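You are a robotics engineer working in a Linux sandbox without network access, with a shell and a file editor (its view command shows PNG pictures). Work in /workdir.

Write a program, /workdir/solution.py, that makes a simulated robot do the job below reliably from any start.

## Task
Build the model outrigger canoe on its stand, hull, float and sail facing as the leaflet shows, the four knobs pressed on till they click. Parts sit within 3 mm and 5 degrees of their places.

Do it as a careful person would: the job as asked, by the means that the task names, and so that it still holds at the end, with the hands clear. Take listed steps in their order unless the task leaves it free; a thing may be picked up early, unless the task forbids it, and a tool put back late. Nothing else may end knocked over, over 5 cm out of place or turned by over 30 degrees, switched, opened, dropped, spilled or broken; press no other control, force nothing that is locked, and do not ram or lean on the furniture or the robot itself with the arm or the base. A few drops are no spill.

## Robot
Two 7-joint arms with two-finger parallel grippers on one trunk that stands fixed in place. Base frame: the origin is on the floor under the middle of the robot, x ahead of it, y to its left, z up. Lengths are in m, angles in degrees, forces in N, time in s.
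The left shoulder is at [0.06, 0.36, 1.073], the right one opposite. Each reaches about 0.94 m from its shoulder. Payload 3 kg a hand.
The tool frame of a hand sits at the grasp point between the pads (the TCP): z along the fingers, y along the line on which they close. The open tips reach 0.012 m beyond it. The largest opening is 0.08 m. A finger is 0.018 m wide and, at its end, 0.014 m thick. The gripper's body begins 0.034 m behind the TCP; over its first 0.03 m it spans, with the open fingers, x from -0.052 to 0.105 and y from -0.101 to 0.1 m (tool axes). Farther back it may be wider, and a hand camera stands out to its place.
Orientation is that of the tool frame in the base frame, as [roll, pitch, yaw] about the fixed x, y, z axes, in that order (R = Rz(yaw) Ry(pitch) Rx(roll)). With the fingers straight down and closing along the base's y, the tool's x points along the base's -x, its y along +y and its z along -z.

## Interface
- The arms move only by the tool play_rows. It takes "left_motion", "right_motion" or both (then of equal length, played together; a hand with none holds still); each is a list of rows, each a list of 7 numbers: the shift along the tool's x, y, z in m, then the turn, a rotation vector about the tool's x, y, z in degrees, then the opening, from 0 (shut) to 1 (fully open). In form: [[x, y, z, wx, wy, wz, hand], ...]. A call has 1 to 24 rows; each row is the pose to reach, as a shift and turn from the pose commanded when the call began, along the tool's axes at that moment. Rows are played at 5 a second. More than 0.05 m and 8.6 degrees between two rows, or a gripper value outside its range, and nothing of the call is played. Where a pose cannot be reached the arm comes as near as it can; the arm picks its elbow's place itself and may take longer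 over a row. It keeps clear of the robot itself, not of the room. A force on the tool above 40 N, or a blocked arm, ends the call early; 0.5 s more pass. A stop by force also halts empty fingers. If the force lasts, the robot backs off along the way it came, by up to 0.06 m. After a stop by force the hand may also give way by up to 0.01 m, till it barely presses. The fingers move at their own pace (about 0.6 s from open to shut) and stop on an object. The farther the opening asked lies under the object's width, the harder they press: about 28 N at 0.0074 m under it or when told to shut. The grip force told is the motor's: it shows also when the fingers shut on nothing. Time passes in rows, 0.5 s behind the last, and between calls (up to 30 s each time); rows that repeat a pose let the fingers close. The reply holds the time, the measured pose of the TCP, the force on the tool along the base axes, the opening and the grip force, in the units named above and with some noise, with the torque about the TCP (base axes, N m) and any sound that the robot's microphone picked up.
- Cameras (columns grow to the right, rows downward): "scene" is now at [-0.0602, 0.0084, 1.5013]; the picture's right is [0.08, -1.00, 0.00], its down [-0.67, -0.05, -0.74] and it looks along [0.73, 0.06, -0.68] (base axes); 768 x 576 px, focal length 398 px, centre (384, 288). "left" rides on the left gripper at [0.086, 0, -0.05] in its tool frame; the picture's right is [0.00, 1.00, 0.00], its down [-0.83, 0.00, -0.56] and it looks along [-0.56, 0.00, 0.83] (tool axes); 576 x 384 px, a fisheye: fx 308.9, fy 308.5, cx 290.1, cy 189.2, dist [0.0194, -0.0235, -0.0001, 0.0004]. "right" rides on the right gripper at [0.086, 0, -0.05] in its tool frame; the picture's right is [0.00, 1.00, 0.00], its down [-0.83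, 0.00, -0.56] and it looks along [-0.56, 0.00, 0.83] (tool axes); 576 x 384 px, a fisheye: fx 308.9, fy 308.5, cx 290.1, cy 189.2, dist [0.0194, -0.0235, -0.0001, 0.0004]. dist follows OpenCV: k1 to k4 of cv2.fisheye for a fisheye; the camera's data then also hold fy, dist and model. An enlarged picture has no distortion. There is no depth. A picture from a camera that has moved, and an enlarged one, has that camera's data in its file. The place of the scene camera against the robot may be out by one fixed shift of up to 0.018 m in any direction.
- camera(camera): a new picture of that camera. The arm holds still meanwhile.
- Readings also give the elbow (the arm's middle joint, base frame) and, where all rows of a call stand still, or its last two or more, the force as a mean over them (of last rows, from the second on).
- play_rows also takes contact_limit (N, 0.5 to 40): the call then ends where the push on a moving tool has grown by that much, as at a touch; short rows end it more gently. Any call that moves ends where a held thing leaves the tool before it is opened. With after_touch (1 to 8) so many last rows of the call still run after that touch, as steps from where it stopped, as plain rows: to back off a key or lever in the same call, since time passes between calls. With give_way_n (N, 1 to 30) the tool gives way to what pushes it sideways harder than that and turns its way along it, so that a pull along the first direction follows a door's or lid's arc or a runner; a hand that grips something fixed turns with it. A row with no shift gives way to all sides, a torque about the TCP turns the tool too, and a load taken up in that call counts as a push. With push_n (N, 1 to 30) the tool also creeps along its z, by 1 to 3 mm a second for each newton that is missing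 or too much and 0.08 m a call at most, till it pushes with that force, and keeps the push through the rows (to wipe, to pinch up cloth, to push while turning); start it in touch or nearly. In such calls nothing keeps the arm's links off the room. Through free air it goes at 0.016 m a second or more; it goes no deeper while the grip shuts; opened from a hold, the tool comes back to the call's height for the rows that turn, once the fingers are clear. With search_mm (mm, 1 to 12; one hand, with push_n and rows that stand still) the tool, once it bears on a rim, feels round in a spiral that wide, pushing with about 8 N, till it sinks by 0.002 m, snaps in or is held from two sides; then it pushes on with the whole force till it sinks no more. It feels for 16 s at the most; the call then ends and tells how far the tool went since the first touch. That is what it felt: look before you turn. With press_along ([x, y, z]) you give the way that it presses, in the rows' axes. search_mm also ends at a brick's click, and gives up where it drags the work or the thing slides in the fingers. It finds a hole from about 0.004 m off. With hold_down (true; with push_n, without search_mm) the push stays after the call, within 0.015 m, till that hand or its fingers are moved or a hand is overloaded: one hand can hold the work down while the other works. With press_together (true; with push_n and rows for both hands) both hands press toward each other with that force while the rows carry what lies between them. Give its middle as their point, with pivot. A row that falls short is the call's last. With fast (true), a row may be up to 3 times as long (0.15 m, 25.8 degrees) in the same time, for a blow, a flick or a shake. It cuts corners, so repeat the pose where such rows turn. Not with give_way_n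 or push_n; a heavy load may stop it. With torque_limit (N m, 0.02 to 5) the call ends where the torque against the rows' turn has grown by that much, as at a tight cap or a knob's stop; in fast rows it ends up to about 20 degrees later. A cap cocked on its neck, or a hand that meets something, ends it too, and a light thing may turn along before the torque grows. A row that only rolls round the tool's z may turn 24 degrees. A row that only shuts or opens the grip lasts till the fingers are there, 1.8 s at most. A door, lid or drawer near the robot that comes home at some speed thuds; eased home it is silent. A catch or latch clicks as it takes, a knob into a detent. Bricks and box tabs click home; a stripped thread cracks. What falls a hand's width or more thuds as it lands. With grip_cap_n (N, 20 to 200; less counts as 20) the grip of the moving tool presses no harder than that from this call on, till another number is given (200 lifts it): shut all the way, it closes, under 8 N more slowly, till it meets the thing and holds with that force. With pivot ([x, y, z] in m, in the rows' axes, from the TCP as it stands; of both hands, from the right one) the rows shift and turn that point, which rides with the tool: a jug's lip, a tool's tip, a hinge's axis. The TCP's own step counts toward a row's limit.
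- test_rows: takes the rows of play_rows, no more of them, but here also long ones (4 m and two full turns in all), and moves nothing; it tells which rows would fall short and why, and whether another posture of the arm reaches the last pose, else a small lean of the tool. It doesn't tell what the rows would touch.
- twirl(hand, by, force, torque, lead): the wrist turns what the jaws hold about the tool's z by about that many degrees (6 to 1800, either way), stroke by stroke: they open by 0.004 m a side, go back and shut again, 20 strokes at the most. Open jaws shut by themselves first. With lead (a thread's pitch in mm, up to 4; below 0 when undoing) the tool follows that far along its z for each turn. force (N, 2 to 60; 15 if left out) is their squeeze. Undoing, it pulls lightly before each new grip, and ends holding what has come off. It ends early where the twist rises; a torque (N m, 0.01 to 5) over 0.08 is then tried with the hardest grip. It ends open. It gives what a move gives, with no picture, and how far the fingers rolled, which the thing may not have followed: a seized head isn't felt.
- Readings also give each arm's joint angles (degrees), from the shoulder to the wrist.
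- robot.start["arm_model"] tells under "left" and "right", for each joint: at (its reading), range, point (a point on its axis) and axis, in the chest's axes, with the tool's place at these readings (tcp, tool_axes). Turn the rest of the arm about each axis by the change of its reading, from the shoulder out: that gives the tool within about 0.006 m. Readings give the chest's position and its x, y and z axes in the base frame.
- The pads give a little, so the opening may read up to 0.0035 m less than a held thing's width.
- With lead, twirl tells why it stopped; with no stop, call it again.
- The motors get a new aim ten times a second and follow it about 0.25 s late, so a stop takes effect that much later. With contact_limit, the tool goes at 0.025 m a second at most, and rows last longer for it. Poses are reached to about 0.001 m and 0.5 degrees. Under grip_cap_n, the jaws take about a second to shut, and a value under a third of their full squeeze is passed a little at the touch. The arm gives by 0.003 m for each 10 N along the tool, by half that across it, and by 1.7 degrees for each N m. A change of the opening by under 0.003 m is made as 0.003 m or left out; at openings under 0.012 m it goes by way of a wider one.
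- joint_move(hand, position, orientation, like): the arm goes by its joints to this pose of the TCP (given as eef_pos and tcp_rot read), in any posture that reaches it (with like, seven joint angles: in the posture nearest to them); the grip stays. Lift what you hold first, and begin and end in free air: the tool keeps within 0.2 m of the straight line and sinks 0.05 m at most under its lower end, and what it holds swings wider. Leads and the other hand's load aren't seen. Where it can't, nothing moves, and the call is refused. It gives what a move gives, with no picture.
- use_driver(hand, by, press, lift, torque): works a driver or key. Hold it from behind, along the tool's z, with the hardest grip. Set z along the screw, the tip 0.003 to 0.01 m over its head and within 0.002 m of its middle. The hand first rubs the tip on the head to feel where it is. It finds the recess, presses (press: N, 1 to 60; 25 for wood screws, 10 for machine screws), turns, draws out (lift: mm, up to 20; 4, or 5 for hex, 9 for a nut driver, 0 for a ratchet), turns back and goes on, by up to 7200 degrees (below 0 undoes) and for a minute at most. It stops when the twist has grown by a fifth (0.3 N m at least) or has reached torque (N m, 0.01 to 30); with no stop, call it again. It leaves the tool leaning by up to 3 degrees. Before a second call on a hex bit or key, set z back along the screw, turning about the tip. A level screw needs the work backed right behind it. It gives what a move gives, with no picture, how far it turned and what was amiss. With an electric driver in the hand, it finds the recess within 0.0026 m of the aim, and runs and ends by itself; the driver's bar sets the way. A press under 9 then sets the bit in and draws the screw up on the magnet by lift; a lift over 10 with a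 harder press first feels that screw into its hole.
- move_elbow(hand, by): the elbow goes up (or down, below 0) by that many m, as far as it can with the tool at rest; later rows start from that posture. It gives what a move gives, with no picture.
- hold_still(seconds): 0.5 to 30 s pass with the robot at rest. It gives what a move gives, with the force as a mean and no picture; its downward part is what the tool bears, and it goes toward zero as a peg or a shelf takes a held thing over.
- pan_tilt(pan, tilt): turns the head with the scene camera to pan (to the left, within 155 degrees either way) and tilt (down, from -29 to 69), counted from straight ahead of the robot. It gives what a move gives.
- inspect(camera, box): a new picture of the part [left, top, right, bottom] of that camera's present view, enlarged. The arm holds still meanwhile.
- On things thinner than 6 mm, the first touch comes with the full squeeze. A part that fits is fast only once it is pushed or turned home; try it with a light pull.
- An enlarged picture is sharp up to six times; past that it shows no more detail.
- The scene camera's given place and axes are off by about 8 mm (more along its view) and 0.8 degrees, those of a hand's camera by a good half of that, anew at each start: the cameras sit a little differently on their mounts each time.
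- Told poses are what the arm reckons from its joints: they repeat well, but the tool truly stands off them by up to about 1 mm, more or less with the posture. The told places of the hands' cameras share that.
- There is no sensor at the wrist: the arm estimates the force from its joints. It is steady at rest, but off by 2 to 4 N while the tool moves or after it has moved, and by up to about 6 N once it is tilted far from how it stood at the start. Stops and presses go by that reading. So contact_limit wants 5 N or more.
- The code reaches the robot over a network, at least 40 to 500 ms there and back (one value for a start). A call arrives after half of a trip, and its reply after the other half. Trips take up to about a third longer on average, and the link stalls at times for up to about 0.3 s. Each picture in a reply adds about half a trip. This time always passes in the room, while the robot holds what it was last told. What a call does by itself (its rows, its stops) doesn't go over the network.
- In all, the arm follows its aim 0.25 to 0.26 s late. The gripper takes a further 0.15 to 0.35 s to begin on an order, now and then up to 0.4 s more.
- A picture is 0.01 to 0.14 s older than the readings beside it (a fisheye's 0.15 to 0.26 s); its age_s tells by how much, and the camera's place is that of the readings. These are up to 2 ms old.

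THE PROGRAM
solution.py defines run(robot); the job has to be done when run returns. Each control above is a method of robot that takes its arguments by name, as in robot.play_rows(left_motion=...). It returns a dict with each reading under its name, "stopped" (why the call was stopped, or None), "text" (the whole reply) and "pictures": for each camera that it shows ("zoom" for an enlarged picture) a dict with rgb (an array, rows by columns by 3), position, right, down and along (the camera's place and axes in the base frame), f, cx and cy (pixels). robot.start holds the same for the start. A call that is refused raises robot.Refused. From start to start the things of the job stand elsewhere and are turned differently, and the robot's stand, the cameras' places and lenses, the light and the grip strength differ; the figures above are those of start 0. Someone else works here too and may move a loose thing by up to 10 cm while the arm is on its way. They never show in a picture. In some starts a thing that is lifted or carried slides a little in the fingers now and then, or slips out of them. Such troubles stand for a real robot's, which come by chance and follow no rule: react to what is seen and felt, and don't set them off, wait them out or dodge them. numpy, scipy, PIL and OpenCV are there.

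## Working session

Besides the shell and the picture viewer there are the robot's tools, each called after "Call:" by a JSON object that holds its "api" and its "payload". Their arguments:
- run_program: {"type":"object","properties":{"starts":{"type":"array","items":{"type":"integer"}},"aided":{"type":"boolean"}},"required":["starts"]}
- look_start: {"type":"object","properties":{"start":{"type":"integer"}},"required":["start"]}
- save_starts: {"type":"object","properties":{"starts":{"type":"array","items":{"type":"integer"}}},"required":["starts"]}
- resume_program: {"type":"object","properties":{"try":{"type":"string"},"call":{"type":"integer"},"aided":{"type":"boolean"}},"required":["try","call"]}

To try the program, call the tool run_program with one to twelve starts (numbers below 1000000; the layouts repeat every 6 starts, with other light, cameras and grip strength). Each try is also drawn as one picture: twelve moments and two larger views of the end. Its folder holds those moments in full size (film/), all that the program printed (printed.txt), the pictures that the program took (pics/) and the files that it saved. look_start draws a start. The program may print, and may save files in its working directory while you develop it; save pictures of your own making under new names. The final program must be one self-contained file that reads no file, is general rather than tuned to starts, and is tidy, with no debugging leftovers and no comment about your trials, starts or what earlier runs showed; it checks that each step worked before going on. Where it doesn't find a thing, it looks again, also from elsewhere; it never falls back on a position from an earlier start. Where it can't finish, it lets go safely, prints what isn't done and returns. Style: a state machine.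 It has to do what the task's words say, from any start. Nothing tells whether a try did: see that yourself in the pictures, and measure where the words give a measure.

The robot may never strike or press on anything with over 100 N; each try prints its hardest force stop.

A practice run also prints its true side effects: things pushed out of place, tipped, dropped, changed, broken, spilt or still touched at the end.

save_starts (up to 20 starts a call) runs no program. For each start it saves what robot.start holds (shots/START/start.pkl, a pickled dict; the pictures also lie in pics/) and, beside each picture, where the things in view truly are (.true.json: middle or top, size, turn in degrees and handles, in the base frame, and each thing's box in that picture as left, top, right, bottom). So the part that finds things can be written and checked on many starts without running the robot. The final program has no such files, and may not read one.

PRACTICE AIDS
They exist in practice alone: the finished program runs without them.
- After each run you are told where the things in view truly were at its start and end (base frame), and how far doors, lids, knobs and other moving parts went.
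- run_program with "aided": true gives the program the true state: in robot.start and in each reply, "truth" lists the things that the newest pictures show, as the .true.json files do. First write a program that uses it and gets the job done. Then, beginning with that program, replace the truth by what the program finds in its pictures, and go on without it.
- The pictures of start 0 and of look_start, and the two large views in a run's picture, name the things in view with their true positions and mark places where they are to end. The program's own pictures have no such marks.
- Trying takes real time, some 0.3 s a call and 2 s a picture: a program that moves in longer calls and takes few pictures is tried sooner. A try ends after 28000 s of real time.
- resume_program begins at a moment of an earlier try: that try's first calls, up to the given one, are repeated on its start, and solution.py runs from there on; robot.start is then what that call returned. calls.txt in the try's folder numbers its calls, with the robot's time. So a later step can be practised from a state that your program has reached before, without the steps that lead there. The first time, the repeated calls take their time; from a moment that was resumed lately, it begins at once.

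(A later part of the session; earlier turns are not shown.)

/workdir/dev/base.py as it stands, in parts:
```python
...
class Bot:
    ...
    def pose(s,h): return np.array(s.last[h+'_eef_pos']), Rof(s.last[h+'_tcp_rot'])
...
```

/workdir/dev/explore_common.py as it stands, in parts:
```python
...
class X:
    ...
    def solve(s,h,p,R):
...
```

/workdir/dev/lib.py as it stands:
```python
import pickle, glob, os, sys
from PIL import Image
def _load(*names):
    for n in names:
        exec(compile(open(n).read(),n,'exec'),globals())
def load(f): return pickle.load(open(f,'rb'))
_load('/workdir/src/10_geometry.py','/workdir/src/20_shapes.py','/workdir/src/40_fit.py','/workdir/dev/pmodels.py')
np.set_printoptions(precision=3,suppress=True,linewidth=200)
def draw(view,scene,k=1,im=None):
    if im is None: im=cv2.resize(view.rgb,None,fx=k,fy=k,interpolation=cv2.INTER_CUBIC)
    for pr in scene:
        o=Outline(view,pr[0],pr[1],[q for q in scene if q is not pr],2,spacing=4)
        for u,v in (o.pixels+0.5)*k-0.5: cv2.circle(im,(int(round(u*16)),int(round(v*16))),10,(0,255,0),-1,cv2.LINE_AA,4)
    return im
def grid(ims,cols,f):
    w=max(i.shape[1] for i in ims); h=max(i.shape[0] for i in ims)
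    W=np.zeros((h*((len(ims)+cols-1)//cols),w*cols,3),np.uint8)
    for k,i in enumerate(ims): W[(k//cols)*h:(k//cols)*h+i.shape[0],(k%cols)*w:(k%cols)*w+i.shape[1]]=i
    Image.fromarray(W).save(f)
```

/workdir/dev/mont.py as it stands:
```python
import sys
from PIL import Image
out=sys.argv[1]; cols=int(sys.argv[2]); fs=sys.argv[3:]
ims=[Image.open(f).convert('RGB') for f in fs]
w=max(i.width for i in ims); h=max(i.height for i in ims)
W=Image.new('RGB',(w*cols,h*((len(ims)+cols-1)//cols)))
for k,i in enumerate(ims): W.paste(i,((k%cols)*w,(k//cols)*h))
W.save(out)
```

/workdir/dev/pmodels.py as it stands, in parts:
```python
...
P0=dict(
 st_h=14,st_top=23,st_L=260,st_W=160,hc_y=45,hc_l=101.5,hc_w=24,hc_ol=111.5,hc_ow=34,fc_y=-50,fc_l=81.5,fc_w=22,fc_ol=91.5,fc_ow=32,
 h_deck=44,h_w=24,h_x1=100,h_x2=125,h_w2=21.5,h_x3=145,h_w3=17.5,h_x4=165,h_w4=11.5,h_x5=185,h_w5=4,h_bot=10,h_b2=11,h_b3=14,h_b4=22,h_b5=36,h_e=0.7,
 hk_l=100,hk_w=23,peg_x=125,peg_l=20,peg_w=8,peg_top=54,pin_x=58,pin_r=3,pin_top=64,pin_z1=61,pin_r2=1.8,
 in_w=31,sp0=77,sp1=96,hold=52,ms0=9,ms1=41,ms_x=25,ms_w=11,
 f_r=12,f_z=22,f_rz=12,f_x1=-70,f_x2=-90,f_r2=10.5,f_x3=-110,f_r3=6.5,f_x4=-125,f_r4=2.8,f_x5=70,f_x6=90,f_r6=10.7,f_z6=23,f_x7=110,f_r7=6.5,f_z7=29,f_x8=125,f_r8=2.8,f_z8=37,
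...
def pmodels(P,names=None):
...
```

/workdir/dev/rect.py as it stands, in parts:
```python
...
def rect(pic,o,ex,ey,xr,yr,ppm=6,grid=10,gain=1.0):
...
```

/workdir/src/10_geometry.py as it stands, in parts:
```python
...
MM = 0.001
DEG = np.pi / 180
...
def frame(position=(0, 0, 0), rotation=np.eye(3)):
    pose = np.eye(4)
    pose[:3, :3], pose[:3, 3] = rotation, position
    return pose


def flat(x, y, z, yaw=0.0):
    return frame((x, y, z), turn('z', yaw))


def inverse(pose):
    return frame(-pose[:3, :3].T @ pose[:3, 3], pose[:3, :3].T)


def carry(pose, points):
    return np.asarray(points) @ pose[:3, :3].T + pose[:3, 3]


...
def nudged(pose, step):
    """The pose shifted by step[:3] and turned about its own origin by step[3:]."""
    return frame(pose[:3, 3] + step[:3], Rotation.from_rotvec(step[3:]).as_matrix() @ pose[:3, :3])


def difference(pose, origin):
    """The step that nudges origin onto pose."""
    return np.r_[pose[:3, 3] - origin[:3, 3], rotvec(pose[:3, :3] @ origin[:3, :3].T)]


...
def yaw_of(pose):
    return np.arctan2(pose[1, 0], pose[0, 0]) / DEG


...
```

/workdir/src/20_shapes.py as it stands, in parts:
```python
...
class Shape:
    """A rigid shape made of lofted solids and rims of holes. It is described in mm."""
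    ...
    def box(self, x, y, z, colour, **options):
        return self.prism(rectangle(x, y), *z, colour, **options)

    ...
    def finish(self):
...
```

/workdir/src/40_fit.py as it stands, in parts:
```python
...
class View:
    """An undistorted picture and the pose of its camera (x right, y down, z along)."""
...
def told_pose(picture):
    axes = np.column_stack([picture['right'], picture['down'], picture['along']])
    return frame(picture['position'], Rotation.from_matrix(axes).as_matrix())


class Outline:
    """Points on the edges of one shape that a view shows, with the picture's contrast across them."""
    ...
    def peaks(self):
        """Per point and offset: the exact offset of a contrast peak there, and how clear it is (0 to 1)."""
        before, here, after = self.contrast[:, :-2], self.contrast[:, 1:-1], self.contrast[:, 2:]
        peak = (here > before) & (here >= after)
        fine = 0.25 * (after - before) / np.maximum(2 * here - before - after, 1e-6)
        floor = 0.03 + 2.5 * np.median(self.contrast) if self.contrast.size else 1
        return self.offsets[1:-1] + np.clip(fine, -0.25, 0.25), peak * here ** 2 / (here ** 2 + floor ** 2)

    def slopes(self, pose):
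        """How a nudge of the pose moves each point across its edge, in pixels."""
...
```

Call:
{"api": "run_program", "payload": {"starts": [0], "aided": true}}

```text
start 0: the program ran to its end; ended at 382 s after 213 calls; force stops 0; side effects: none; picture: runs/007_start0/film.png
truly, at the start (base frame, m): canoe stand middle [0.804, 0.092, 0.751], turned -93.0 degrees; canoe hull middle [0.643, 0.061, 0.772], turned -81.0 degrees; outrigger float middle [0.865, 0.28, 0.772], turned 0.0 degrees; canoe sail middle [0.852, -0.254, 0.859], turned 155.0 degrees; deck cover middle [0.826, 0.35, 0.763], turned 163.0 degrees; canoe seat middle [0.606, 0.308, 0.749], turned -85.0 degrees; cross boom middle [0.788, -0.093, 0.745], turned -10.0 degrees; deck cover middle [0.842, 0.444, 0.763], turned 35.0 degrees; canoe seat middle [0.707, 0.4, 0.749], turned -92.0 degrees; cross boom middle [0.809, -0.151, 0.745], turned 2.0 degrees; boom knob middle [0.655, -0.194, 0.747], turned 160.0 degrees; boom knob middle [0.641, -0.245, 0.747], turned 145.0 degrees; boom knob middle [0.697, -0.166, 0.747], turned 165.0 degrees; boom knob middle [0.706, -0.224, 0.747], turned 162.0 degrees; mast holder middle [0.796, -0.229, 0.756], turned 155.0 degrees; leaflet middle [1.037, 0.025, 0.873], turned -88.0 degrees
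truly, at the end (base frame, m): canoe stand middle [0.804, 0.092, 0.751], turned -93.0 degrees; canoe hull middle [0.643, 0.061, 0.772], turned -81.0 degrees; outrigger float middle [0.865, 0.28, 0.772], turned 0.0 degrees; canoe sail middle [0.851, -0.255, 0.859], turned 155.0 degrees; deck cover middle [0.826, 0.35, 0.763], turned 163.0 degrees; canoe seat middle [0.606, 0.308, 0.749], turned -85.0 degrees; cross boom middle [0.788, -0.093, 0.745], turned -10.0 degrees; deck cover middle [0.842, 0.444, 0.763], turned 35.0 degrees; canoe seat middle [0.707, 0.4, 0.749], turned -92.0 degrees; cross boom middle [0.809, -0.151, 0.745], turned 2.0 degrees; boom knob middle [0.655, -0.194, 0.747], turned 160.0 degrees; boom knob middle [0.641, -0.245, 0.747], turned 145.0 degrees; boom knob middle [0.697, -0.166, 0.747], turned 165.0 degrees; boom knob middle [0.706, -0.224, 0.747], turned 162.0 degrees; leaflet middle [1.037, 0.025, 0.873], turned -88.0 degrees; mast holder middle [0.796, -0.229, 0.756], turned 155.0 degrees
1 -0.2998  0.9502] got [ 0.6204 -0.3004  0.95  ] [179.9, -24.9, -179.9] None [0.2, 0.0, 0.0] 0.0481 329.8 []
right -> [ 0.6201 -0.2998  0.9502] got [ 0.6194 -0.2993  0.9501] [179.9, -24.9, -179.9] None [1.5, 1.1, -0.7] 0.0801 332.1 []
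right -> [ 0.6201 -0.2998  0.9502] got [ 0.6204 -0.2995  0.95  ] [179.9, -24.9, -179.9] None [1.2, 0.4, -0.4] 0.0801 333.1 []
jm right [ 0.641 -0.245  0.875] [0.6404, -0.245, 0.8742] [-179.9, 0.0, 179.9] [33.6, 25.2, -22.7, 118.0, 14.9, 39.5, 1.3] None 335.9
right -> [ 0.641 -0.245  0.875] got [ 0.6418 -0.2448  0.8758] [-180.0, 0.1, 179.9] None [0.2, 0.5, -1.3] 0.0317 337.6 []
right -> [ 0.641 -0.245  0.755] got [ 0.6407 -0.2451  0.7545] [-180.0, 0.1, 180.0] None [0.1, 0.2, 1.6] 0.0317 339.9 []
right -> [ 0.641 -0.245  0.755] got [ 0.6403 -0.2448  0.755 ] [-180.0, 0.1, 180.0] None [0.6, 0.2, 0.6] 0.0148 341.4 []
right -> [ 0.641 -0.245  0.755] got [ 0.6414 -0.2446  0.755 ] [-179.9, -0.4, 179.9] None [-1.1, 1.0, 0.9] 0.0148 342.4 []
right -> [ 0.591 -0.245  1.055] got [ 0.5908 -0.2467  1.0558] [-179.9, -0.1, -179.5] None [0.7, -0.3, -2.8] 0.0148 345.5 []
jm right [ 0.62 -0.1   1.05] [0.6194, -0.0998, 1.0501] [-177.1, -85.0, 57.2] [4.7, 6.8, 10.3, 132.3, 123.4, 57.4, 32.8] None 349.6
jm left [ 0.677 -0.002  1.085] [0.6767, -0.0024, 1.0849] [-179.6, 59.9, 60.4] [-5.6, 43.3, 34.1, 71.4, 36.8, 82.6, -106.1] None 353.1
jm left [0.45 0.45 1.1 ] [0.45, 0.4501, 1.0998] [179.8, 0.0, 179.9] [-14.3, -27.3, 1.2, 141.9, 0.4, 65.4, -13.4] None 357.5
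jm right [ 0.641 -0.245  0.905] [0.6411, -0.2453, 0.9048] [180.0, 0.0, 179.8] [1.2, 20.4, 10.3, 117.8, -5.3, 42.2, 14.9] None 361.8
right -> [ 0.641 -0.245  0.755] got [ 0.6409 -0.2448  0.7552] [180.0, -0.1, -179.7] None [0.7, 0.1, -0.2] 0.0148 364.2 []
right -> [ 0.641 -0.245  0.755] got [ 0.641  -0.2446  0.7552] [-180.0, -0.2, 179.8] None [0.5, 1.4, 0.0] 0.0398 365.8 []
right -> [ 0.641 -0.245  0.755] got [ 0.6407 -0.2457  0.7551] [179.9, 0.3, -179.7] None [-0.1, 1.0, -0.1] 0.0398 366.8 []
right -> [ 0.591 -0.245  1.055] got [ 0.5914 -0.2442  1.0546] [179.9, 0.2, 179.7] None [0.1, -0.3, -1.7] 0.0398 369.2 []
jm right [ 0.798 -0.23   1.028] [0.7975, -0.2299, 1.0277] [-179.9, -0.1, 154.8] [6.1, 41.0, 6.1, 64.6, -4.1, 74.7, 37.1] None 371.9
jm right [ 0.45 -0.3   1.1 ] [0.4498, -0.2998, 1.1003] [-179.8, 0.0, -180.0] [7.6, -28.3, 1.1, 142.7, 0.4, 65.6, 8.5] None 375.8
jm left [0.743 0.086 0.995] [0.7431, 0.0856, 0.9955] [-180.0, 40.8, 105.0] [-12.6, 34.1, 35.5, 97.7, 28.2, 35.2, -81.3] None 381.5
```

```bash
cd /workdir; R=runs/007_start0; grep -E "unsafe|no ik|refused" $R/printed.txt; python3 dev/mont.py pics/m.png 3 $R/l_knobunder.png $R/r_heldknob.png $R/l_sailS.png $R/l_fing0.png $R/l_fing60.png $R/l_hullE1.png
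```

```text
(no output)
```

View /workdir/pics/m.png

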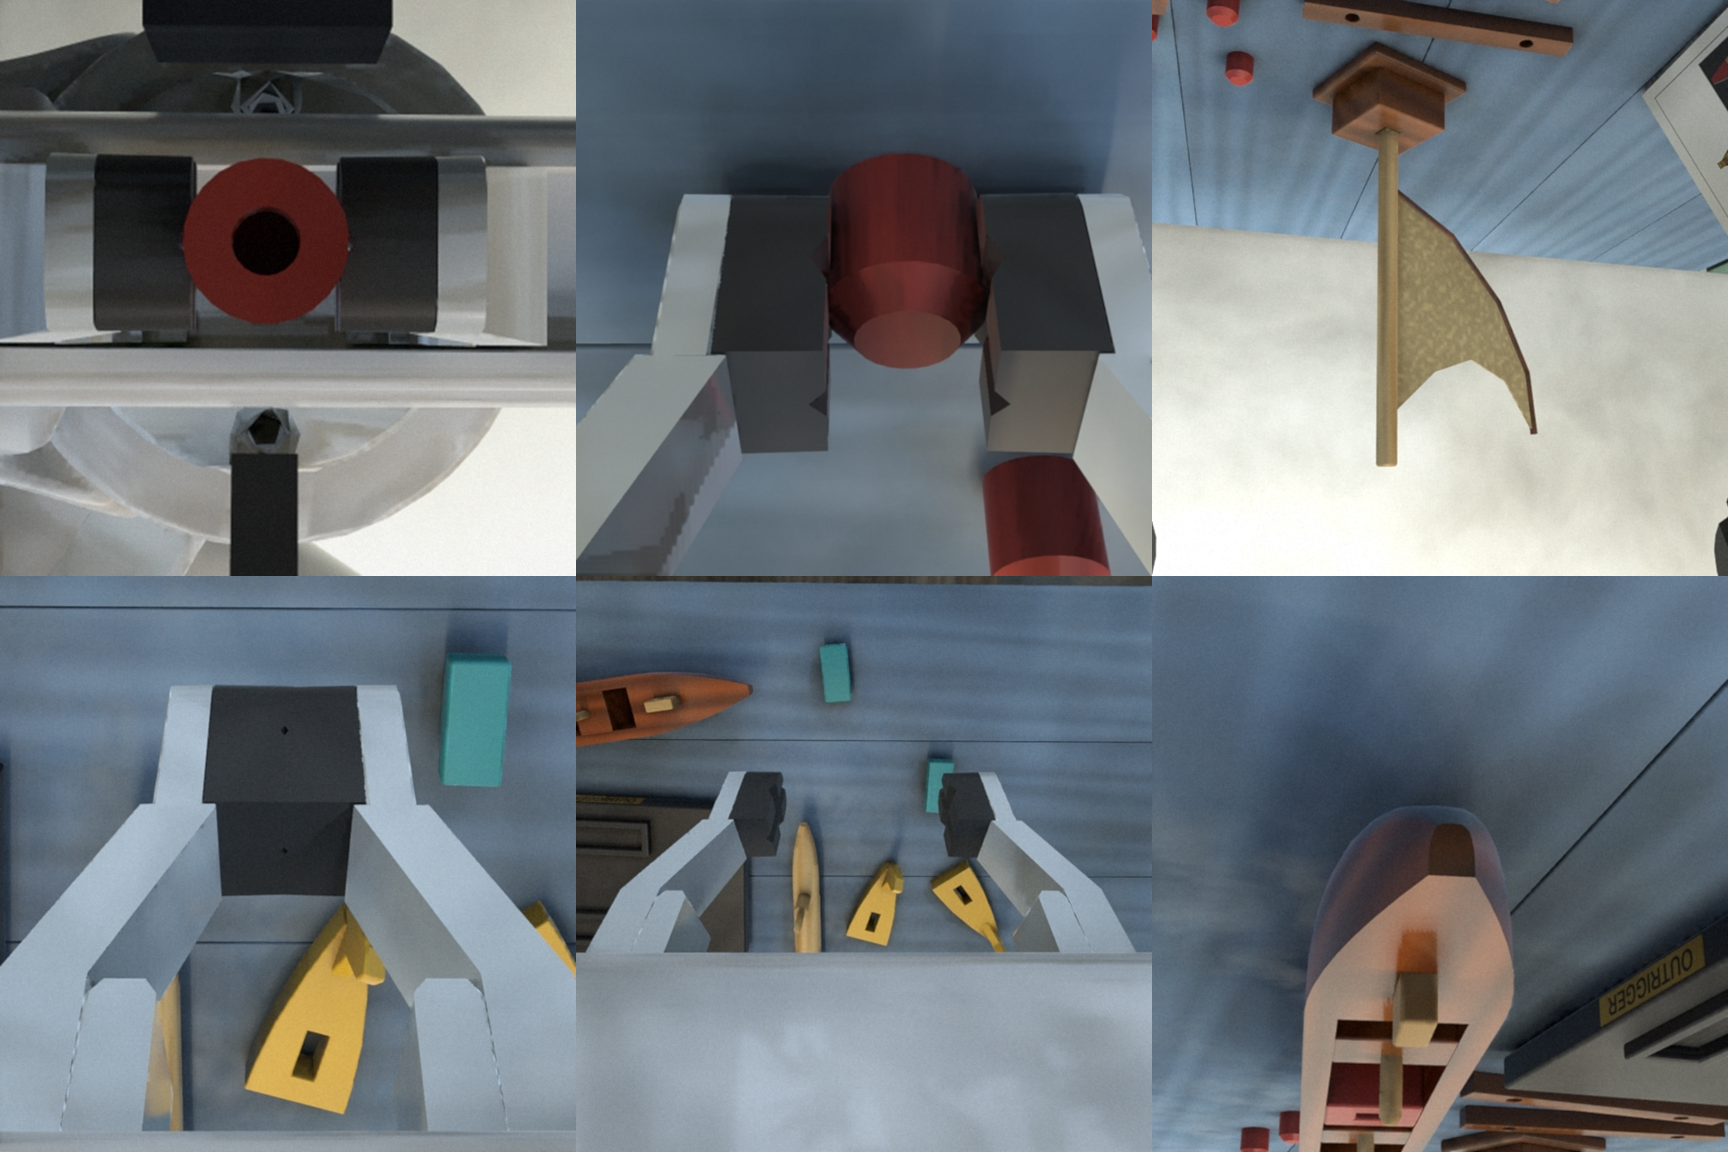

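```bash
cd /workdir; cat > dev/ba.py <<'EOF'
import sys,time; sys.path.insert(0,'/workdir/dev')
from lib import *
import scipy.sparse as sp, scipy.sparse.linalg as spl
T=0.74
OBJ=[('stand',.804,.092,-93),('hull',.643,.061,-81),('float',.865,.28,0),('cover',.842,.444,35),('cover',.826,.35,163),('seat',.606,.308,-85),('seat',.707,.4,-92),
('boom',.788,-.093,-10),('boom',.809,-.151,2),('knob',.655,-.194,160),('knob',.641,-.245,145),('knob',.697,-.166,165),('knob',.706,-.224,162),('holder',.796,-.229,155)]
files=[f for f in sorted(glob.glob('runs/007_start0/[lr]_*.pkl')) if not any(k in f for k in('fing','held','under','sailabove','sailS'))]
pics=[load(f) for f in files]; views=[View(p) for p in pics]; told=[v.pose.copy() for v in views]
hand=[0 if p['name'][0]=='l' else 1 for p in pics]
NOM=frame((0.086,0,-0.0507),np.c_[[0,1,0],[-.8273,0,-.5618],[-.5618,0,.8273]])
cov=Shape()
for e in(-1,1):
    cov.box((-13,13),sorted((e*38,e*58)),(-10,14),'x'); cov.box((-14,14),sorted((e*44,e*70)),(-36,-6),'x')
cov.box((-25,25),(-101,101),(-100,-32),'x'); cov.finish()
try: st=load('dev/ba_state.pkl')
except: st=dict(mount=[np.eye(4),np.eye(4)],corr=[np.zeros(6) for v in views],poses=[flat(x,y,T,a) for n,x,y,a in OBJ],P=dict(P0))
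for k in P0: st['P'].setdefault(k,P0[k])
FIXED=set('st_L st_W h_x1 h_x2 h_x3 h_x4 h_x5 f_x1 f_x2 f_x3 f_x5 f_x6 f_x7 c_x0 c_x1 c_x2 c_x3 k_hole'.split())|{k for k in P0 if k[:3] in('pad','fin')}
def setviews():
    for v,t,h,c in zip(views,told,hand,st['corr']):
        v.pose=nudged(t,c)@st['mount'][h]
        v.covers=[(cov,t@inverse(NOM))]
def step(sig_mm,free_views,free_dims,free_poses=True):
    setviews(); P=st['P']; M=pmodels(P)
    names=[k for k in P0 if k not in FIXED] if free_dims else []
    dL={}
    for j,k in enumerate(names):
        Q=dict(P); Q[k]+=0.01; M2=pmodels(Q)
        for n in M:
            d=(M2[n].lines[:,:6]-M[n].lines[:,:6])/0.01
            if np.abs(d).max()>1e-9: dL.setdefault(n,[]).append((j,d))
    scene=[(M[o[0]],p) for o,p in zip(OBJ,st['poses'])]
    nv,no=len(views),len(OBJ); iM,iV,iO,iZ=0,12,12+6*nv,12+6*nv+3*no; iD=iZ+1; N=iD+len(names)
    H=np.zeros((N,N)); g=np.zeros(N); res=[]
    for vi,v in enumerate(views):
        for oi,pr in enumerate(scene):
            c=carry(pr[1],pr[0].middle); d=(c-v.pose[:3,3])@v.pose[:3,2]
            if d<0.05 or d>0.42: continue
            ppm=v.f/d*MM; sig=max(sig_mm*ppm,0.7); 
            o=Outline(v,pr[0],pr[1],[q for q in scene if q is not pr],int(3*sig)+2)
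            if len(o.line)<8: continue
            off,cl=o.peaks(); k=cl*np.exp(-0.5*(off/sig)**2); w=k.sum(1); r=(k*off).sum(1)/(w+1e-9); w=w/(w+0.15)*o.weight
            J=o.slopes(pr[1]); Jc=o.slopes(pr[1]).copy()
            pts=carry(pr[1],o.local); s=J[:,:3]
            Jv=-np.c_[s,np.cross(pts-told[vi][:3,3],s)]
            Rv=v.pose[:3,:3]; Jm=-np.c_[s@Rv,np.cross(pts-v.pose[:3,3],s)@Rv]
            cols=[np.arange(6)+6*hand[vi],iV+6*vi+np.arange(6),iO+3*oi+np.arange(3),[iZ]]; B=[Jm,Jv,J[:,[0,1,5]],J[:,2:3]]
            sl=s@pr[1][:3,:3]
            for j,dd in dL.get(OBJ[oi][0],[]):
                dp=dd[o.line,:3]*(1-o.share[:,None])+dd[o.line,3:]*o.share[:,None]
                cols.append([iD+j]); B.append(np.sum(dp*sl,1,keepdims=True))
            cols=np.concatenate(cols); B=np.hstack(B); W=w/(max(0.25*ppm,1.0)**2+0.3*sig**2)
            H[np.ix_(cols,cols)]+=B.T@(B*W[:,None]); g[cols]+=B.T@(W*r); res.append((w.sum(),(w*(r/ppm)**2).sum(),o.weight.sum()))
    pri=np.zeros(N); x0=np.zeros(N)
    pri[:12]=np.tile([5e-3]*3+[.01]*3,2)
    pri[iV:iO]=np.tile([.6e-3]*3+[.1*DEG]*3,nv) if free_views else 1e-7; x0[iV:iO]=np.concatenate(st['corr'])
    pri[iO:iZ]=np.tile([.4e-3,.4e-3,.4*DEG],no) if free_poses else 1e-7
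    x0[iO:iZ]=np.concatenate([[p[0,3]-o[1],p[1,3]-o[2],((yaw_of(p)-o[3]+180)%360-180)*DEG] for p,o in zip(st['poses'],OBJ)])
    pri[iZ]=2e-4; x0[iZ]=st['poses'][0][2,3]-T; pri[iD:]=1.0
    H+=np.diag(pri**-2); g-=x0*pri**-2; dx=np.linalg.solve(H,g)
    for h in(0,1): st['mount'][h]=st['mount'][h]@nudged(np.eye(4),dx[6*h:6*h+6])
    for i in range(nv): st['corr'][i]=st['corr'][i]+dx[iV+6*i:iV+6*i+6]
    for i in range(no): a=dx[iO+3*i:iO+3*i+3]; st['poses'][i]=nudged(st['poses'][i],np.array([a[0],a[1],dx[iZ],0,0,a[2]]))
    for j,k in enumerate(names): P[k]+=dx[iD+j]
    res=np.sum(res,0); print(sig_mm,'rms %.3f inl %.2f'%(np.sqrt(res[1]/res[0]),res[0]/res[2]),[difference(m,np.eye(4))*[1e3,1e3,1e3,57.3,57.3,57.3] for m in st['mount']],flush=True)
def save(): pickle.dump(st,open('dev/ba_state.pkl','wb'))
def show(names,f='pics/m.png',cols=3):
    setviews(); M=pmodels(st['P']); scene=[(M[o[0]],p) for o,p in zip(OBJ,st['poses'])]
    grid([draw(v,scene) for n in names for v,p in zip(views,pics) if p['name']==n],cols,f)
EOF
rm -f dev/ba_state.pkl; time python3 - <<'EOF'
import sys; sys.path.insert(0,'/workdir/dev')
from ba import *
for s in [4]*6+[3]*5+[2]*5+[1.2]*3: step(s,False,False,False)
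for s in [1.2]*5+[0.8]*8+[0.5]*8+[0.3]*6: step(s,True,True)
save()
print({k:round(float(v),2) for k,v in st['P'].items()})
print(np.std(st['corr'],0)*[1e3,1e3,1e3,57.3,57.3,57.3])
show(['l_hullT0','l_hullS0','l_hullE1','l_floatS1','l_coverS0','l_standS1'])
EOF
```

```text
4 rms 1.644 inl 0.90 [array([-0.515,  0.848, -0.366, -0.007,  0.225, -0.028]), array([-0.672,  0.095, -0.794,  0.227, -0.068,  0.038])]
4 rms 1.572 inl 0.91 [array([-0.863,  1.636, -0.874, -0.007,  0.39 , -0.052]), array([-0.885, -0.004, -0.744,  0.403, -0.23 ,  0.054])]
4 rms 1.477 inl 0.92 [array([-1.013,  2.363, -1.449,  0.   ,  0.485, -0.075]), array([-0.958, -0.444, -0.041,  0.475, -0.389,  0.03 ])]
4 rms 1.386 inl 0.92 [array([-1.033,  3.027, -2.022,  0.016,  0.53 , -0.104]), array([-1.066, -0.973,  0.816,  0.48 , -0.491, -0.016])]
4 rms 1.316 inl 0.92 [array([-0.943,  3.603, -2.518,  0.035,  0.535, -0.138]), array([-1.156, -1.405,  1.461,  0.465, -0.549, -0.059])]
4 rms 1.270 inl 0.92 [array([-0.803,  4.086, -2.916,  0.057,  0.519, -0.171]), array([-1.232, -1.691,  1.881,  0.45 , -0.577, -0.095])]
3 rms 1.056 inl 0.90 [array([-0.615,  4.46 , -3.221,  0.055,  0.481, -0.21 ]), array([-1.302, -1.891,  2.324,  0.426, -0.589, -0.13 ])]
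3 rms 1.036 inl 0.90 [array([-0.443,  4.757, -3.446,  0.061,  0.444, -0.247]), array([-1.345, -1.968,  2.541,  0.421, -0.593, -0.147])]
3 rms 1.026 inl 0.90 [array([-0.307,  4.98 , -3.588,  0.069,  0.415, -0.277]), array([-1.353, -1.981,  2.647,  0.426, -0.597, -0.16 ])]
3 rms 1.021 inl 0.90 [array([-0.215,  5.152, -3.666,  0.079,  0.396, -0.301]), array([-1.354, -1.994,  2.709,  0.429, -0.6  , -0.17 ])]
3 rms 1.017 inl 0.90 [array([-0.162,  5.287, -3.731,  0.091,  0.386, -0.317]), array([-1.369, -1.999,  2.749,  0.433, -0.598, -0.176])]
2 rms 0.860 inl 0.86 [array([-0.136,  5.395, -3.761,  0.085,  0.372, -0.336]), array([-1.282, -1.985,  2.869,  0.427, -0.615, -0.207])]
2 rms 0.857 inl 0.86 [array([-0.13 ,  5.455, -3.754,  0.081,  0.366, -0.349]), array([-1.233, -1.953,  2.933,  0.43 , -0.624, -0.225])]
2 rms 0.856 inl 0.86 [array([-0.126,  5.496, -3.739,  0.08 ,  0.362, -0.358]), array([-1.212, -1.92 ,  2.977,  0.436, -0.628, -0.234])]
2 rms 0.856 inl 0.86 [array([-0.125,  5.517, -3.725,  0.079,  0.36 , -0.364]), array([-1.201, -1.908,  3.009,  0.44 , -0.63 , -0.242])]
2 rms 0.855 inl 0.86 [array([-0.132,  5.528, -3.709,  0.078,  0.36 , -0.369]), array([-1.192, -1.89 ,  3.022,  0.444, -0.632, -0.245])]
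1.2 rms 0.737 inl 0.78 [array([-0.15 ,  5.581, -3.633,  0.072,  0.353, -0.371]), array([-0.821, -1.99 ,  3.222,  0.417, -0.714, -0.284])]
1.2 rms 0.732 inl 0.78 [array([-0.182,  5.603, -3.552,  0.067,  0.352, -0.373]), array([-0.552, -2.065,  3.343,  0.399, -0.775, -0.311])]
1.2 rms 0.729 inl 0.78 [array([-0.212,  5.612, -3.48 ,  0.062,  0.353, -0.376]), array([-0.364, -2.12 ,  3.418,  0.386, -0.818, -0.329])]
1.2 rms 0.727 inl 0.78 [array([-0.566,  5.692, -3.625,  0.094,  0.494, -0.392]), array([-1.06 , -2.118,  3.625,  0.406, -0.675, -0.155])]
1.2 rms 0.540 inl 0.81 [array([-0.826,  5.472, -3.688,  0.059,  0.588, -0.41 ]), array([-1.844, -2.453,  3.178,  0.326, -0.51 , -0.036])]
1.2 rms 0.433 inl 0.83 [array([-0.965,  5.174, -3.787, -0.003,  0.629, -0.414]), array([-2.472, -2.602,  2.728,  0.277, -0.371,  0.036])]
1.2 rms 0.369 inl 0.84 [array([-1.022,  4.917, -3.765, -0.062,  0.642, -0.417]), array([-2.863, -2.623,  2.472,  0.259, -0.279,  0.071])]
1.2 rms 0.334 inl 0.84 [array([-0.993,  4.721, -3.709, -0.107,  0.635, -0.423]), array([-3.008, -2.625,  2.331,  0.25 , -0.241,  0.086])]
0.8 rms 0.286 inl 0.80 [array([-1.015,  4.583, -3.696, -0.143,  0.642, -0.434]), array([-2.996, -2.65 ,  2.222,  0.245, -0.245,  0.101])]
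0.8 rms 0.264 inl 0.80 [array([-1.002,  4.519, -3.625, -0.158,  0.641, -0.437]), array([-3.006, -2.654,  2.166,  0.243, -0.245,  0.101])]
0.8 rms 0.259 inl 0.80 [array([-1.009,  4.482, -3.578, -0.166,  0.645, -0.441]), array([-3.022, -2.646,  2.146,  0.244, -0.242,  0.098])]
0.8 rms 0.257 inl 0.81 [array([-1.012,  4.462, -3.545, -0.169,  0.646, -0.442]), array([-3.021, -2.641,  2.146,  0.247, -0.242,  0.096])]
0.8 rms 0.257 inl 0.81 [array([-1.019,  4.452, -3.525, -0.169,  0.648, -0.444]), array([-3.019, -2.646,  2.154,  0.247, -0.243,  0.096])]
0.8 rms 0.256 inl 0.81 [array([-1.023,  4.453, -3.518, -0.169,  0.649, -0.446]), array([-3.019, -2.633,  2.144,  0.25 , -0.243,  0.095])]
0.8 rms 0.257 inl 0.81 [array([-1.029,  4.447, -3.506, -0.169,  0.65 , -0.447]), array([-3.019, -2.628,  2.143,  0.252, -0.243,  0.094])]
0.8 rms 0.256 inl 0.81 [array([-1.033,  4.45 , -3.489, -0.167,  0.652, -0.449]), array([-3.018, -2.626,  2.153,  0.254, -0.243,  0.095])]
0.5 rms 0.232 inl 0.74 [array([-1.07 ,  4.498, -3.495, -0.159,  0.661, -0.459]), array([-3.024, -2.625,  2.172,  0.257, -0.245,  0.111])]
0.5 rms 0.223 inl 0.74 [array([-1.097,  4.529, -3.514, -0.154,  0.667, -0.465]), array([-3.069, -2.599,  2.138,  0.264, -0.238,  0.114])]
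0.5 rms 0.220 inl 0.74 [array([-1.124,  4.55 , -3.538, -0.151,  0.672, -0.468]), array([-3.108, -2.569,  2.106,  0.272, -0.231,  0.112])]
0.5 rms 0.218 inl 0.74 [array([-1.14 ,  4.573, -3.559, -0.147,  0.675, -0.471]), array([-3.142, -2.55 ,  2.085,  0.276, -0.224,  0.112])]
0.5 rms 0.218 inl 0.74 [array([-1.149,  4.592, -3.577, -0.144,  0.677, -0.474]), array([-3.163, -2.531,  2.063,  0.28 , -0.22 ,  0.111])]
0.5 rms 0.218 inl 0.74 [array([-1.147,  4.611, -3.599, -0.141,  0.675, -0.475]), array([-3.187, -2.518,  2.043,  0.283, -0.215,  0.112])]
0.5 rms 0.219 inl 0.74 [array([-1.144,  4.627, -3.618, -0.139,  0.674, -0.476]), array([-3.202, -2.505,  2.024,  0.285, -0.213,  0.112])]
0.5 rms 0.220 inl 0.74 [array([-1.142,  4.649, -3.64 , -0.135,  0.673, -0.476]), array([-3.216, -2.498,  2.004,  0.286, -0.21 ,  0.113])]
0.3 rms 0.199 inl 0.67 [array([-1.147,  4.641, -3.638, -0.137,  0.674, -0.482]), array([-3.333, -2.524,  2.022,  0.285, -0.183,  0.122])]
0.3 rms 0.194 inl 0.68 [array([-1.165,  4.663, -3.658, -0.132,  0.678, -0.486]), array([-3.388, -2.549,  2.009,  0.281, -0.169,  0.122])]
0.3 rms 0.192 inl 0.68 [array([-1.183,  4.673, -3.675, -0.129,  0.682, -0.488]), array([-3.42 , -2.566,  2.012,  0.278, -0.161,  0.119])]
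0.3 rms 0.192 inl 0.68 [array([-1.191,  4.679, -3.695, -0.127,  0.684, -0.49 ]), array([-3.441, -2.575,  2.016,  0.276, -0.155,  0.115])]
0.3 rms 0.192 inl 0.68 [array([-1.201,  4.686, -3.714, -0.126,  0.687, -0.491]), array([-3.456, -2.577,  2.017,  0.276, -0.151,  0.113])]
0.3 rms 0.191 inl 0.68 [array([-1.206,  4.691, -3.732, -0.125,  0.688, -0.492]), array([-3.468, -2.577,  2.01 ,  0.276, -0.148,  0.111])]
{'st_h': 16.03, 'st_top': 21.63, 'st_L': 260.0, 'st_W': 160.0, 'hc_y': 45.76, 'hc_l': 103.24, 'hc_w': 24.06, 'hc_ol': 112.02, 'hc_ow': 34.56, 'fc_y': -50.22, 'fc_l': 82.99, 'fc_w': 21.72, 'fc_ol': 91.97, 'fc_ow': 32.67, 'h_deck': 45.52, 'h_w': 24.2, 'h_x1': 100.0, 'h_x2': 125.0, 'h_w2': 22.01, 'h_x3': 145.0, 'h_w3': 17.45, 'h_x4': 165.0, 'h_w4': 11.63, 'h_x5': 185.0, 'h_w5': 4.19, 'h_bot': 7.02, 'h_b2': 9.62, 'h_b3': 13.56, 'h_b4': 21.92, 'h_b5': 35.41, 'h_e': 0.62, 'hk_l': 99.61, 'hk_w': 21.35, 'peg_x': 122.26, 'peg_l': 19.9, 'peg_w': 8.07, 'peg_top': 56.37, 'pin_x': 58.07, 'pin_r': 3.06, 'pin_top': 63.81, 'pin_z1': 62.1, 'pin_r2': 1.74, 'in_w': 31.77, 'sp0': 75.75, 'sp1': 94.53, 'hold': 50.46, 'ms0': 8.05, 'ms1': 40.06, 'ms_x': 24.04, 'ms_w': 10.74, 'f_r': 12.11, 'f_z': 18.98, 'f_rz': 12.01, 'f_x1': -70.0, 'f_x2': -90.0, 'f_r2': 11.26, 'f_x3': -110.0, 'f_r3': 7.41, 'f_x4': -122.58, 'f_r4': 3.5, 'f_x5': 70.0, 'f_x6': 90.0, 'f_r6': 11.01, 'f_z6': 21.26, 'f_x7': 110.0, 'f_r7': 7.39, 'f_z7': 29.31, 'f_x8': 125.44, 'f_r8': 3.28, 'f_z8': 39.04, 'fk_l': 79.78, 'fk_w': 19.37, 'fp_r': 6.01, 'fp_top': 46.03, 'fpin_x': 58.23, 'fpin_top': 64.17, 'fpin_z1': 61.89, 'c_h': 11.35, 'c_x0': -48.0, 'c_w0': 20.92, 'c_x1': -36.0, 'c_w1': 20.55, 'c_x2': -15.0, 'c_w2': 18.04, 'c_x3': 10.0, 'c_w3': 12.36, 'c_x4': 34.16, 'c_w4': 5.03, 'cs_x': -26.0, 'cs_l': 21.19, 'cs_w': 8.94, 'pr_w': 7.74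, 'pr_x0': 13.11, 'pr_x1': 28.52, 'pr_z1': 21.51, 'pr_x2': 35.65, 'pr_z2': 40.84, 'pr_x3': 42.74, 'pr_z3': 46.13, 'pr_x4': 48.3, 'pr_z4': 39.69, 'pr_x5': 44.85, 'pr_z5': 20.02, 'pr_x6': 33.87, 'pr_z6': 1.9, 's_l': 47.58, 's_w': 21.66, 's_top': 18.23, 's_z': 10.26, 'sp_l': 30.69, 'sp_w': 17.56, 'b_l': 145.21, 'b_w': 13.93, 'b_h': 9.54, 'b_x': 47.7, 'b_r': 3.74, 'k_r': 7.99, 'k_z': 11.71, 'k_top': 14.85, 'k_r2': 5.07, 'k_hole': 3.0, 'm_L': 69.54, 'm_h': 6.35, 'm_l': 50.05, 'm_top': 32.01, 'm_s': 11.12, 'pad_x': 9.0, 'pad_t': 8.5, 'pad_z0': -6.0, 'pad_z1': 12.0, 'fin_t': 14.0, 'fin_z0': -6.0, 'fin_z1': 11.5, 'fin_x': 8.8}
[0.508 0.942 0.689 0.097 0.113 0.072]
real	1m22.819s
user	1m38.630s
sys	0m0.660s
```

View /workdir/pics/m.png

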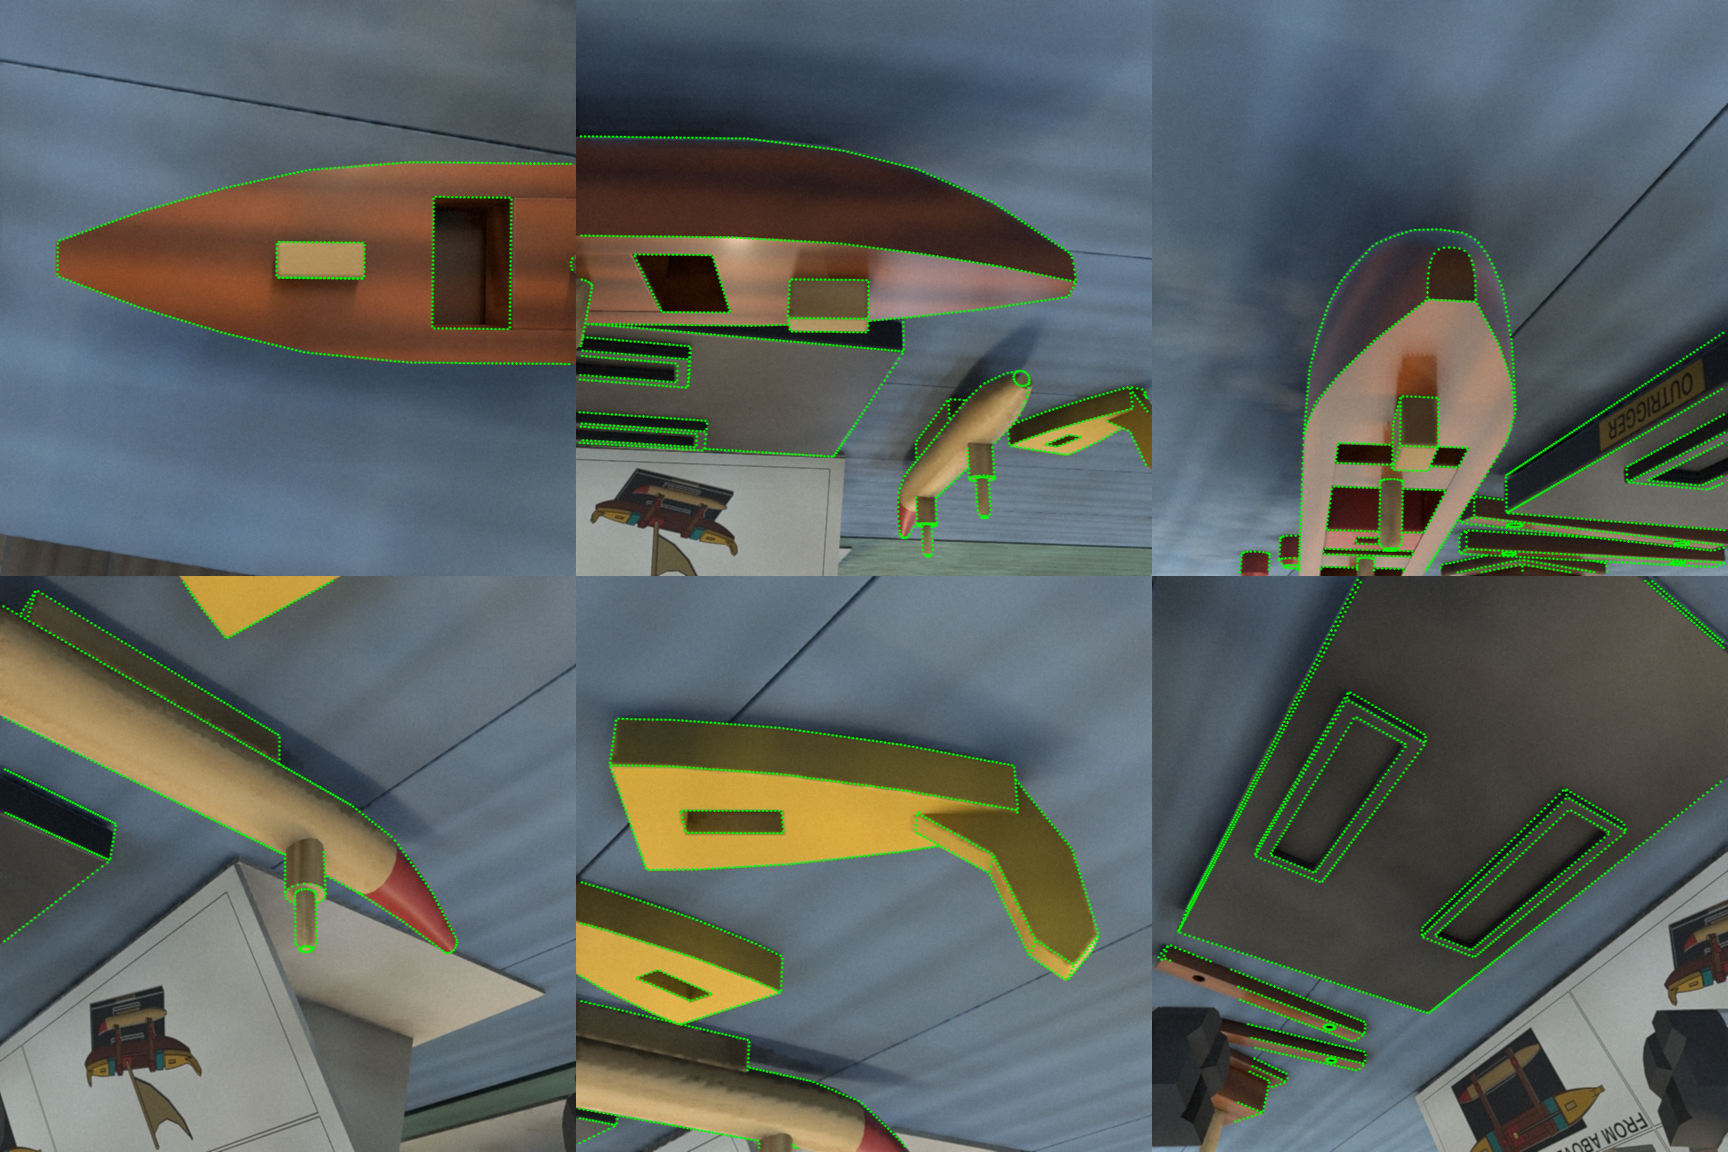

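```bash
cd /workdir; python3 - <<'EOF'
import sys; sys.path.insert(0,'/workdir/dev')
from ba import *
from scipy.optimize import least_squares
setviews()
for h,hn in enumerate(('left','right')):
  for src in ('cam','tcp','tcp_pos+cam_rot'):
    A=[];B=[];Q=[]
    for v,t,hh,p in zip(views,told,hand,pics):
        if hh!=h: continue
        r=p['read']; tool=frame(r[hn+'_eef_pos'],Rotation.from_euler('xyz',r[hn+'_tcp_rot'],degrees=True).as_matrix())
        if src=='tcp_pos+cam_rot': tool[:3,:3]=(t@inverse(NOM))[:3,:3]
        A.append(t if src=='cam' else tool@NOM); B.append(v.pose)
    def f(x):
        m=nudged(np.eye(4),x[:6]); pts=np.array([[0,0,.2],[.05,0,.2],[0,.05,.2],[0,0,.15]])
        return np.concatenate([(carry(a@m,pts)+x[6:9]-carry(b,pts)).ravel() for a,b in zip(A,B)]+[x[6:9]*0.3])*1e3
    s=least_squares(f,np.zeros(9)); print(hn,src,s.x*[1e3,1e3,1e3,57.3,57.3,57.3,1e3,1e3,1e3],np.sqrt((s.fun[:-3].reshape(-1,3)**2).mean(0)))
# camera offset against TCP in the world frame
for v,t,hh,p,c in list(zip(views,told,hand,pics,st['corr']))[::3]:
    hn=('left','right')[hh]; r=p['read']; tool=t@inverse(NOM)
    print(p['name'].ljust(12),(tool[:3,3]-r[hn+'_eef_pos'])*1e3,c[:3]*1e3,r[hn+'_eef_pos'])
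EOF
python3 - <<'EOF'
import sys; sys.path.insert(0,'/workdir/dev')
from ba import *
import rect
ims=[]
for n,h in(('l_fing25',0),('r_fing25',1)):
    p=load(f'runs/007_start0/{n}.pkl'); C=NOM@st['mount'][h]; print(p['read'][('left','right')[h]+'_grip_width'],C[:3,3])
    q=dict(p,position=C[:3,3],right=C[:3,0],down=C[:3,1],along=C[:3,2])
    ims.append(rect.rect(q,[0.009,0,0],[0,1,0],[0,0,1],(-42,42),(-40,18),9,grid=5,gain=1.3))
p=load('runs/007_start0/l_sailS.pkl'); C=told_pose(p)@st['mount'][0]
q=dict(p,position=C[:3,3],right=C[:3,0],down=C[:3,1],along=C[:3,2])
hp=st['poses'][-1]; print(hp[:3,3],yaw_of(hp))
ims=[np.vstack(ims),rect.rect(q,hp[:3,3],hp[:3,0],[0,0,1],(-140,20),(0,250),4)]
grid(ims,2,'pics/m.png')
EOF
```

```text
left cam [-1.178  4.782 -4.068 -0.125  0.688 -0.492  0.274 -0.724 -0.229] [0.533 0.654 0.665]
left tcp [-1.087  4.439 -3.955 -0.164  0.646 -0.459  0.169  0.844 -0.409] [0.545 0.633 0.613]
left tcp_pos+cam_rot [-1.192  4.417 -3.865 -0.125  0.688 -0.491  0.207  0.92  -0.232] [0.53  0.623 0.6  ]
right cam [-3.635 -2.822  2.67   0.276 -0.148  0.111 -0.76   1.019  0.53 ] [0.273 0.37  0.453]
right tcp [-3.604 -3.321  3.081  0.245 -0.161  0.143 -0.268 -0.239  1.258] [0.579 0.413 0.538]
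right tcp_pos+cam_rot [-3.678 -3.241  2.953  0.276 -0.148  0.111 -0.131 -0.101  1.221] [0.556 0.396 0.514]
l_coverS0    [ 0.205  1.5   -0.879] [-0.087  0.713  0.142] [0.7892, 0.5189, 0.8584]
l_coverS3    [-0.242  1.48  -0.784] [ 0.385 -0.302  0.678] [0.7845, 0.2786, 0.8657]
l_floatS0    [-0.414  1.662 -0.851] [ 0.254 -0.493  0.757] [0.7868, 0.3575, 0.8808]
l_floatT     [0.35  1.418 0.02 ] [0.761 0.257 0.165] [0.8219, 0.2797, 0.9505]
l_hullE1     [ 0.076  1.591 -0.412] [-0.073 -0.752 -0.066] [0.5919, 0.318, 0.8592]
l_hullS2     [ 0.373  1.894 -0.629] [-0.252 -1.68  -0.558] [0.5741, -0.0006, 0.8707]
l_hullT1     [ 0.209  1.756 -0.805] [ 0.281 -1.453 -0.325] [0.5942, 0.0939, 0.8815]
l_seatS0     [-0.253  1.646  0.042] [ 0.295 -0.452  0.172] [0.5972, 0.4072, 0.845]
l_seatT      [0.172 1.541 0.071] [ 0.255 -0.579 -0.973] [0.5626, 0.3079, 0.8406]
l_standS2    [ 0.004  1.77  -0.582] [-0.696 -0.834  1.432] [0.7457, 0.0433, 0.8979]
l_standT2    [ 0.337  1.803 -0.223] [ 0.203 -0.604  0.138] [0.7794, 0.0916, 0.8566]
r_boomT      [ 1.032 -1.139  0.96 ] [-0.709  0.764 -0.962] [0.7259, -0.147, 0.9498]
r_hullS1     [-0.317 -1.268 -0.037] [-0.6    1.328 -0.16 ] [0.569, -0.052, 0.8831]
r_knobS1     [ 0.8   -0.993 -0.256] [-0.09   0.382  0.599] [0.6285, -0.129, 0.8609]
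0.02 [ 0.084 -0.001 -0.056]
0.02 [ 0.087 -0.003 -0.048]
[ 0.797 -0.229  0.74 ] 155.5725856593401
```

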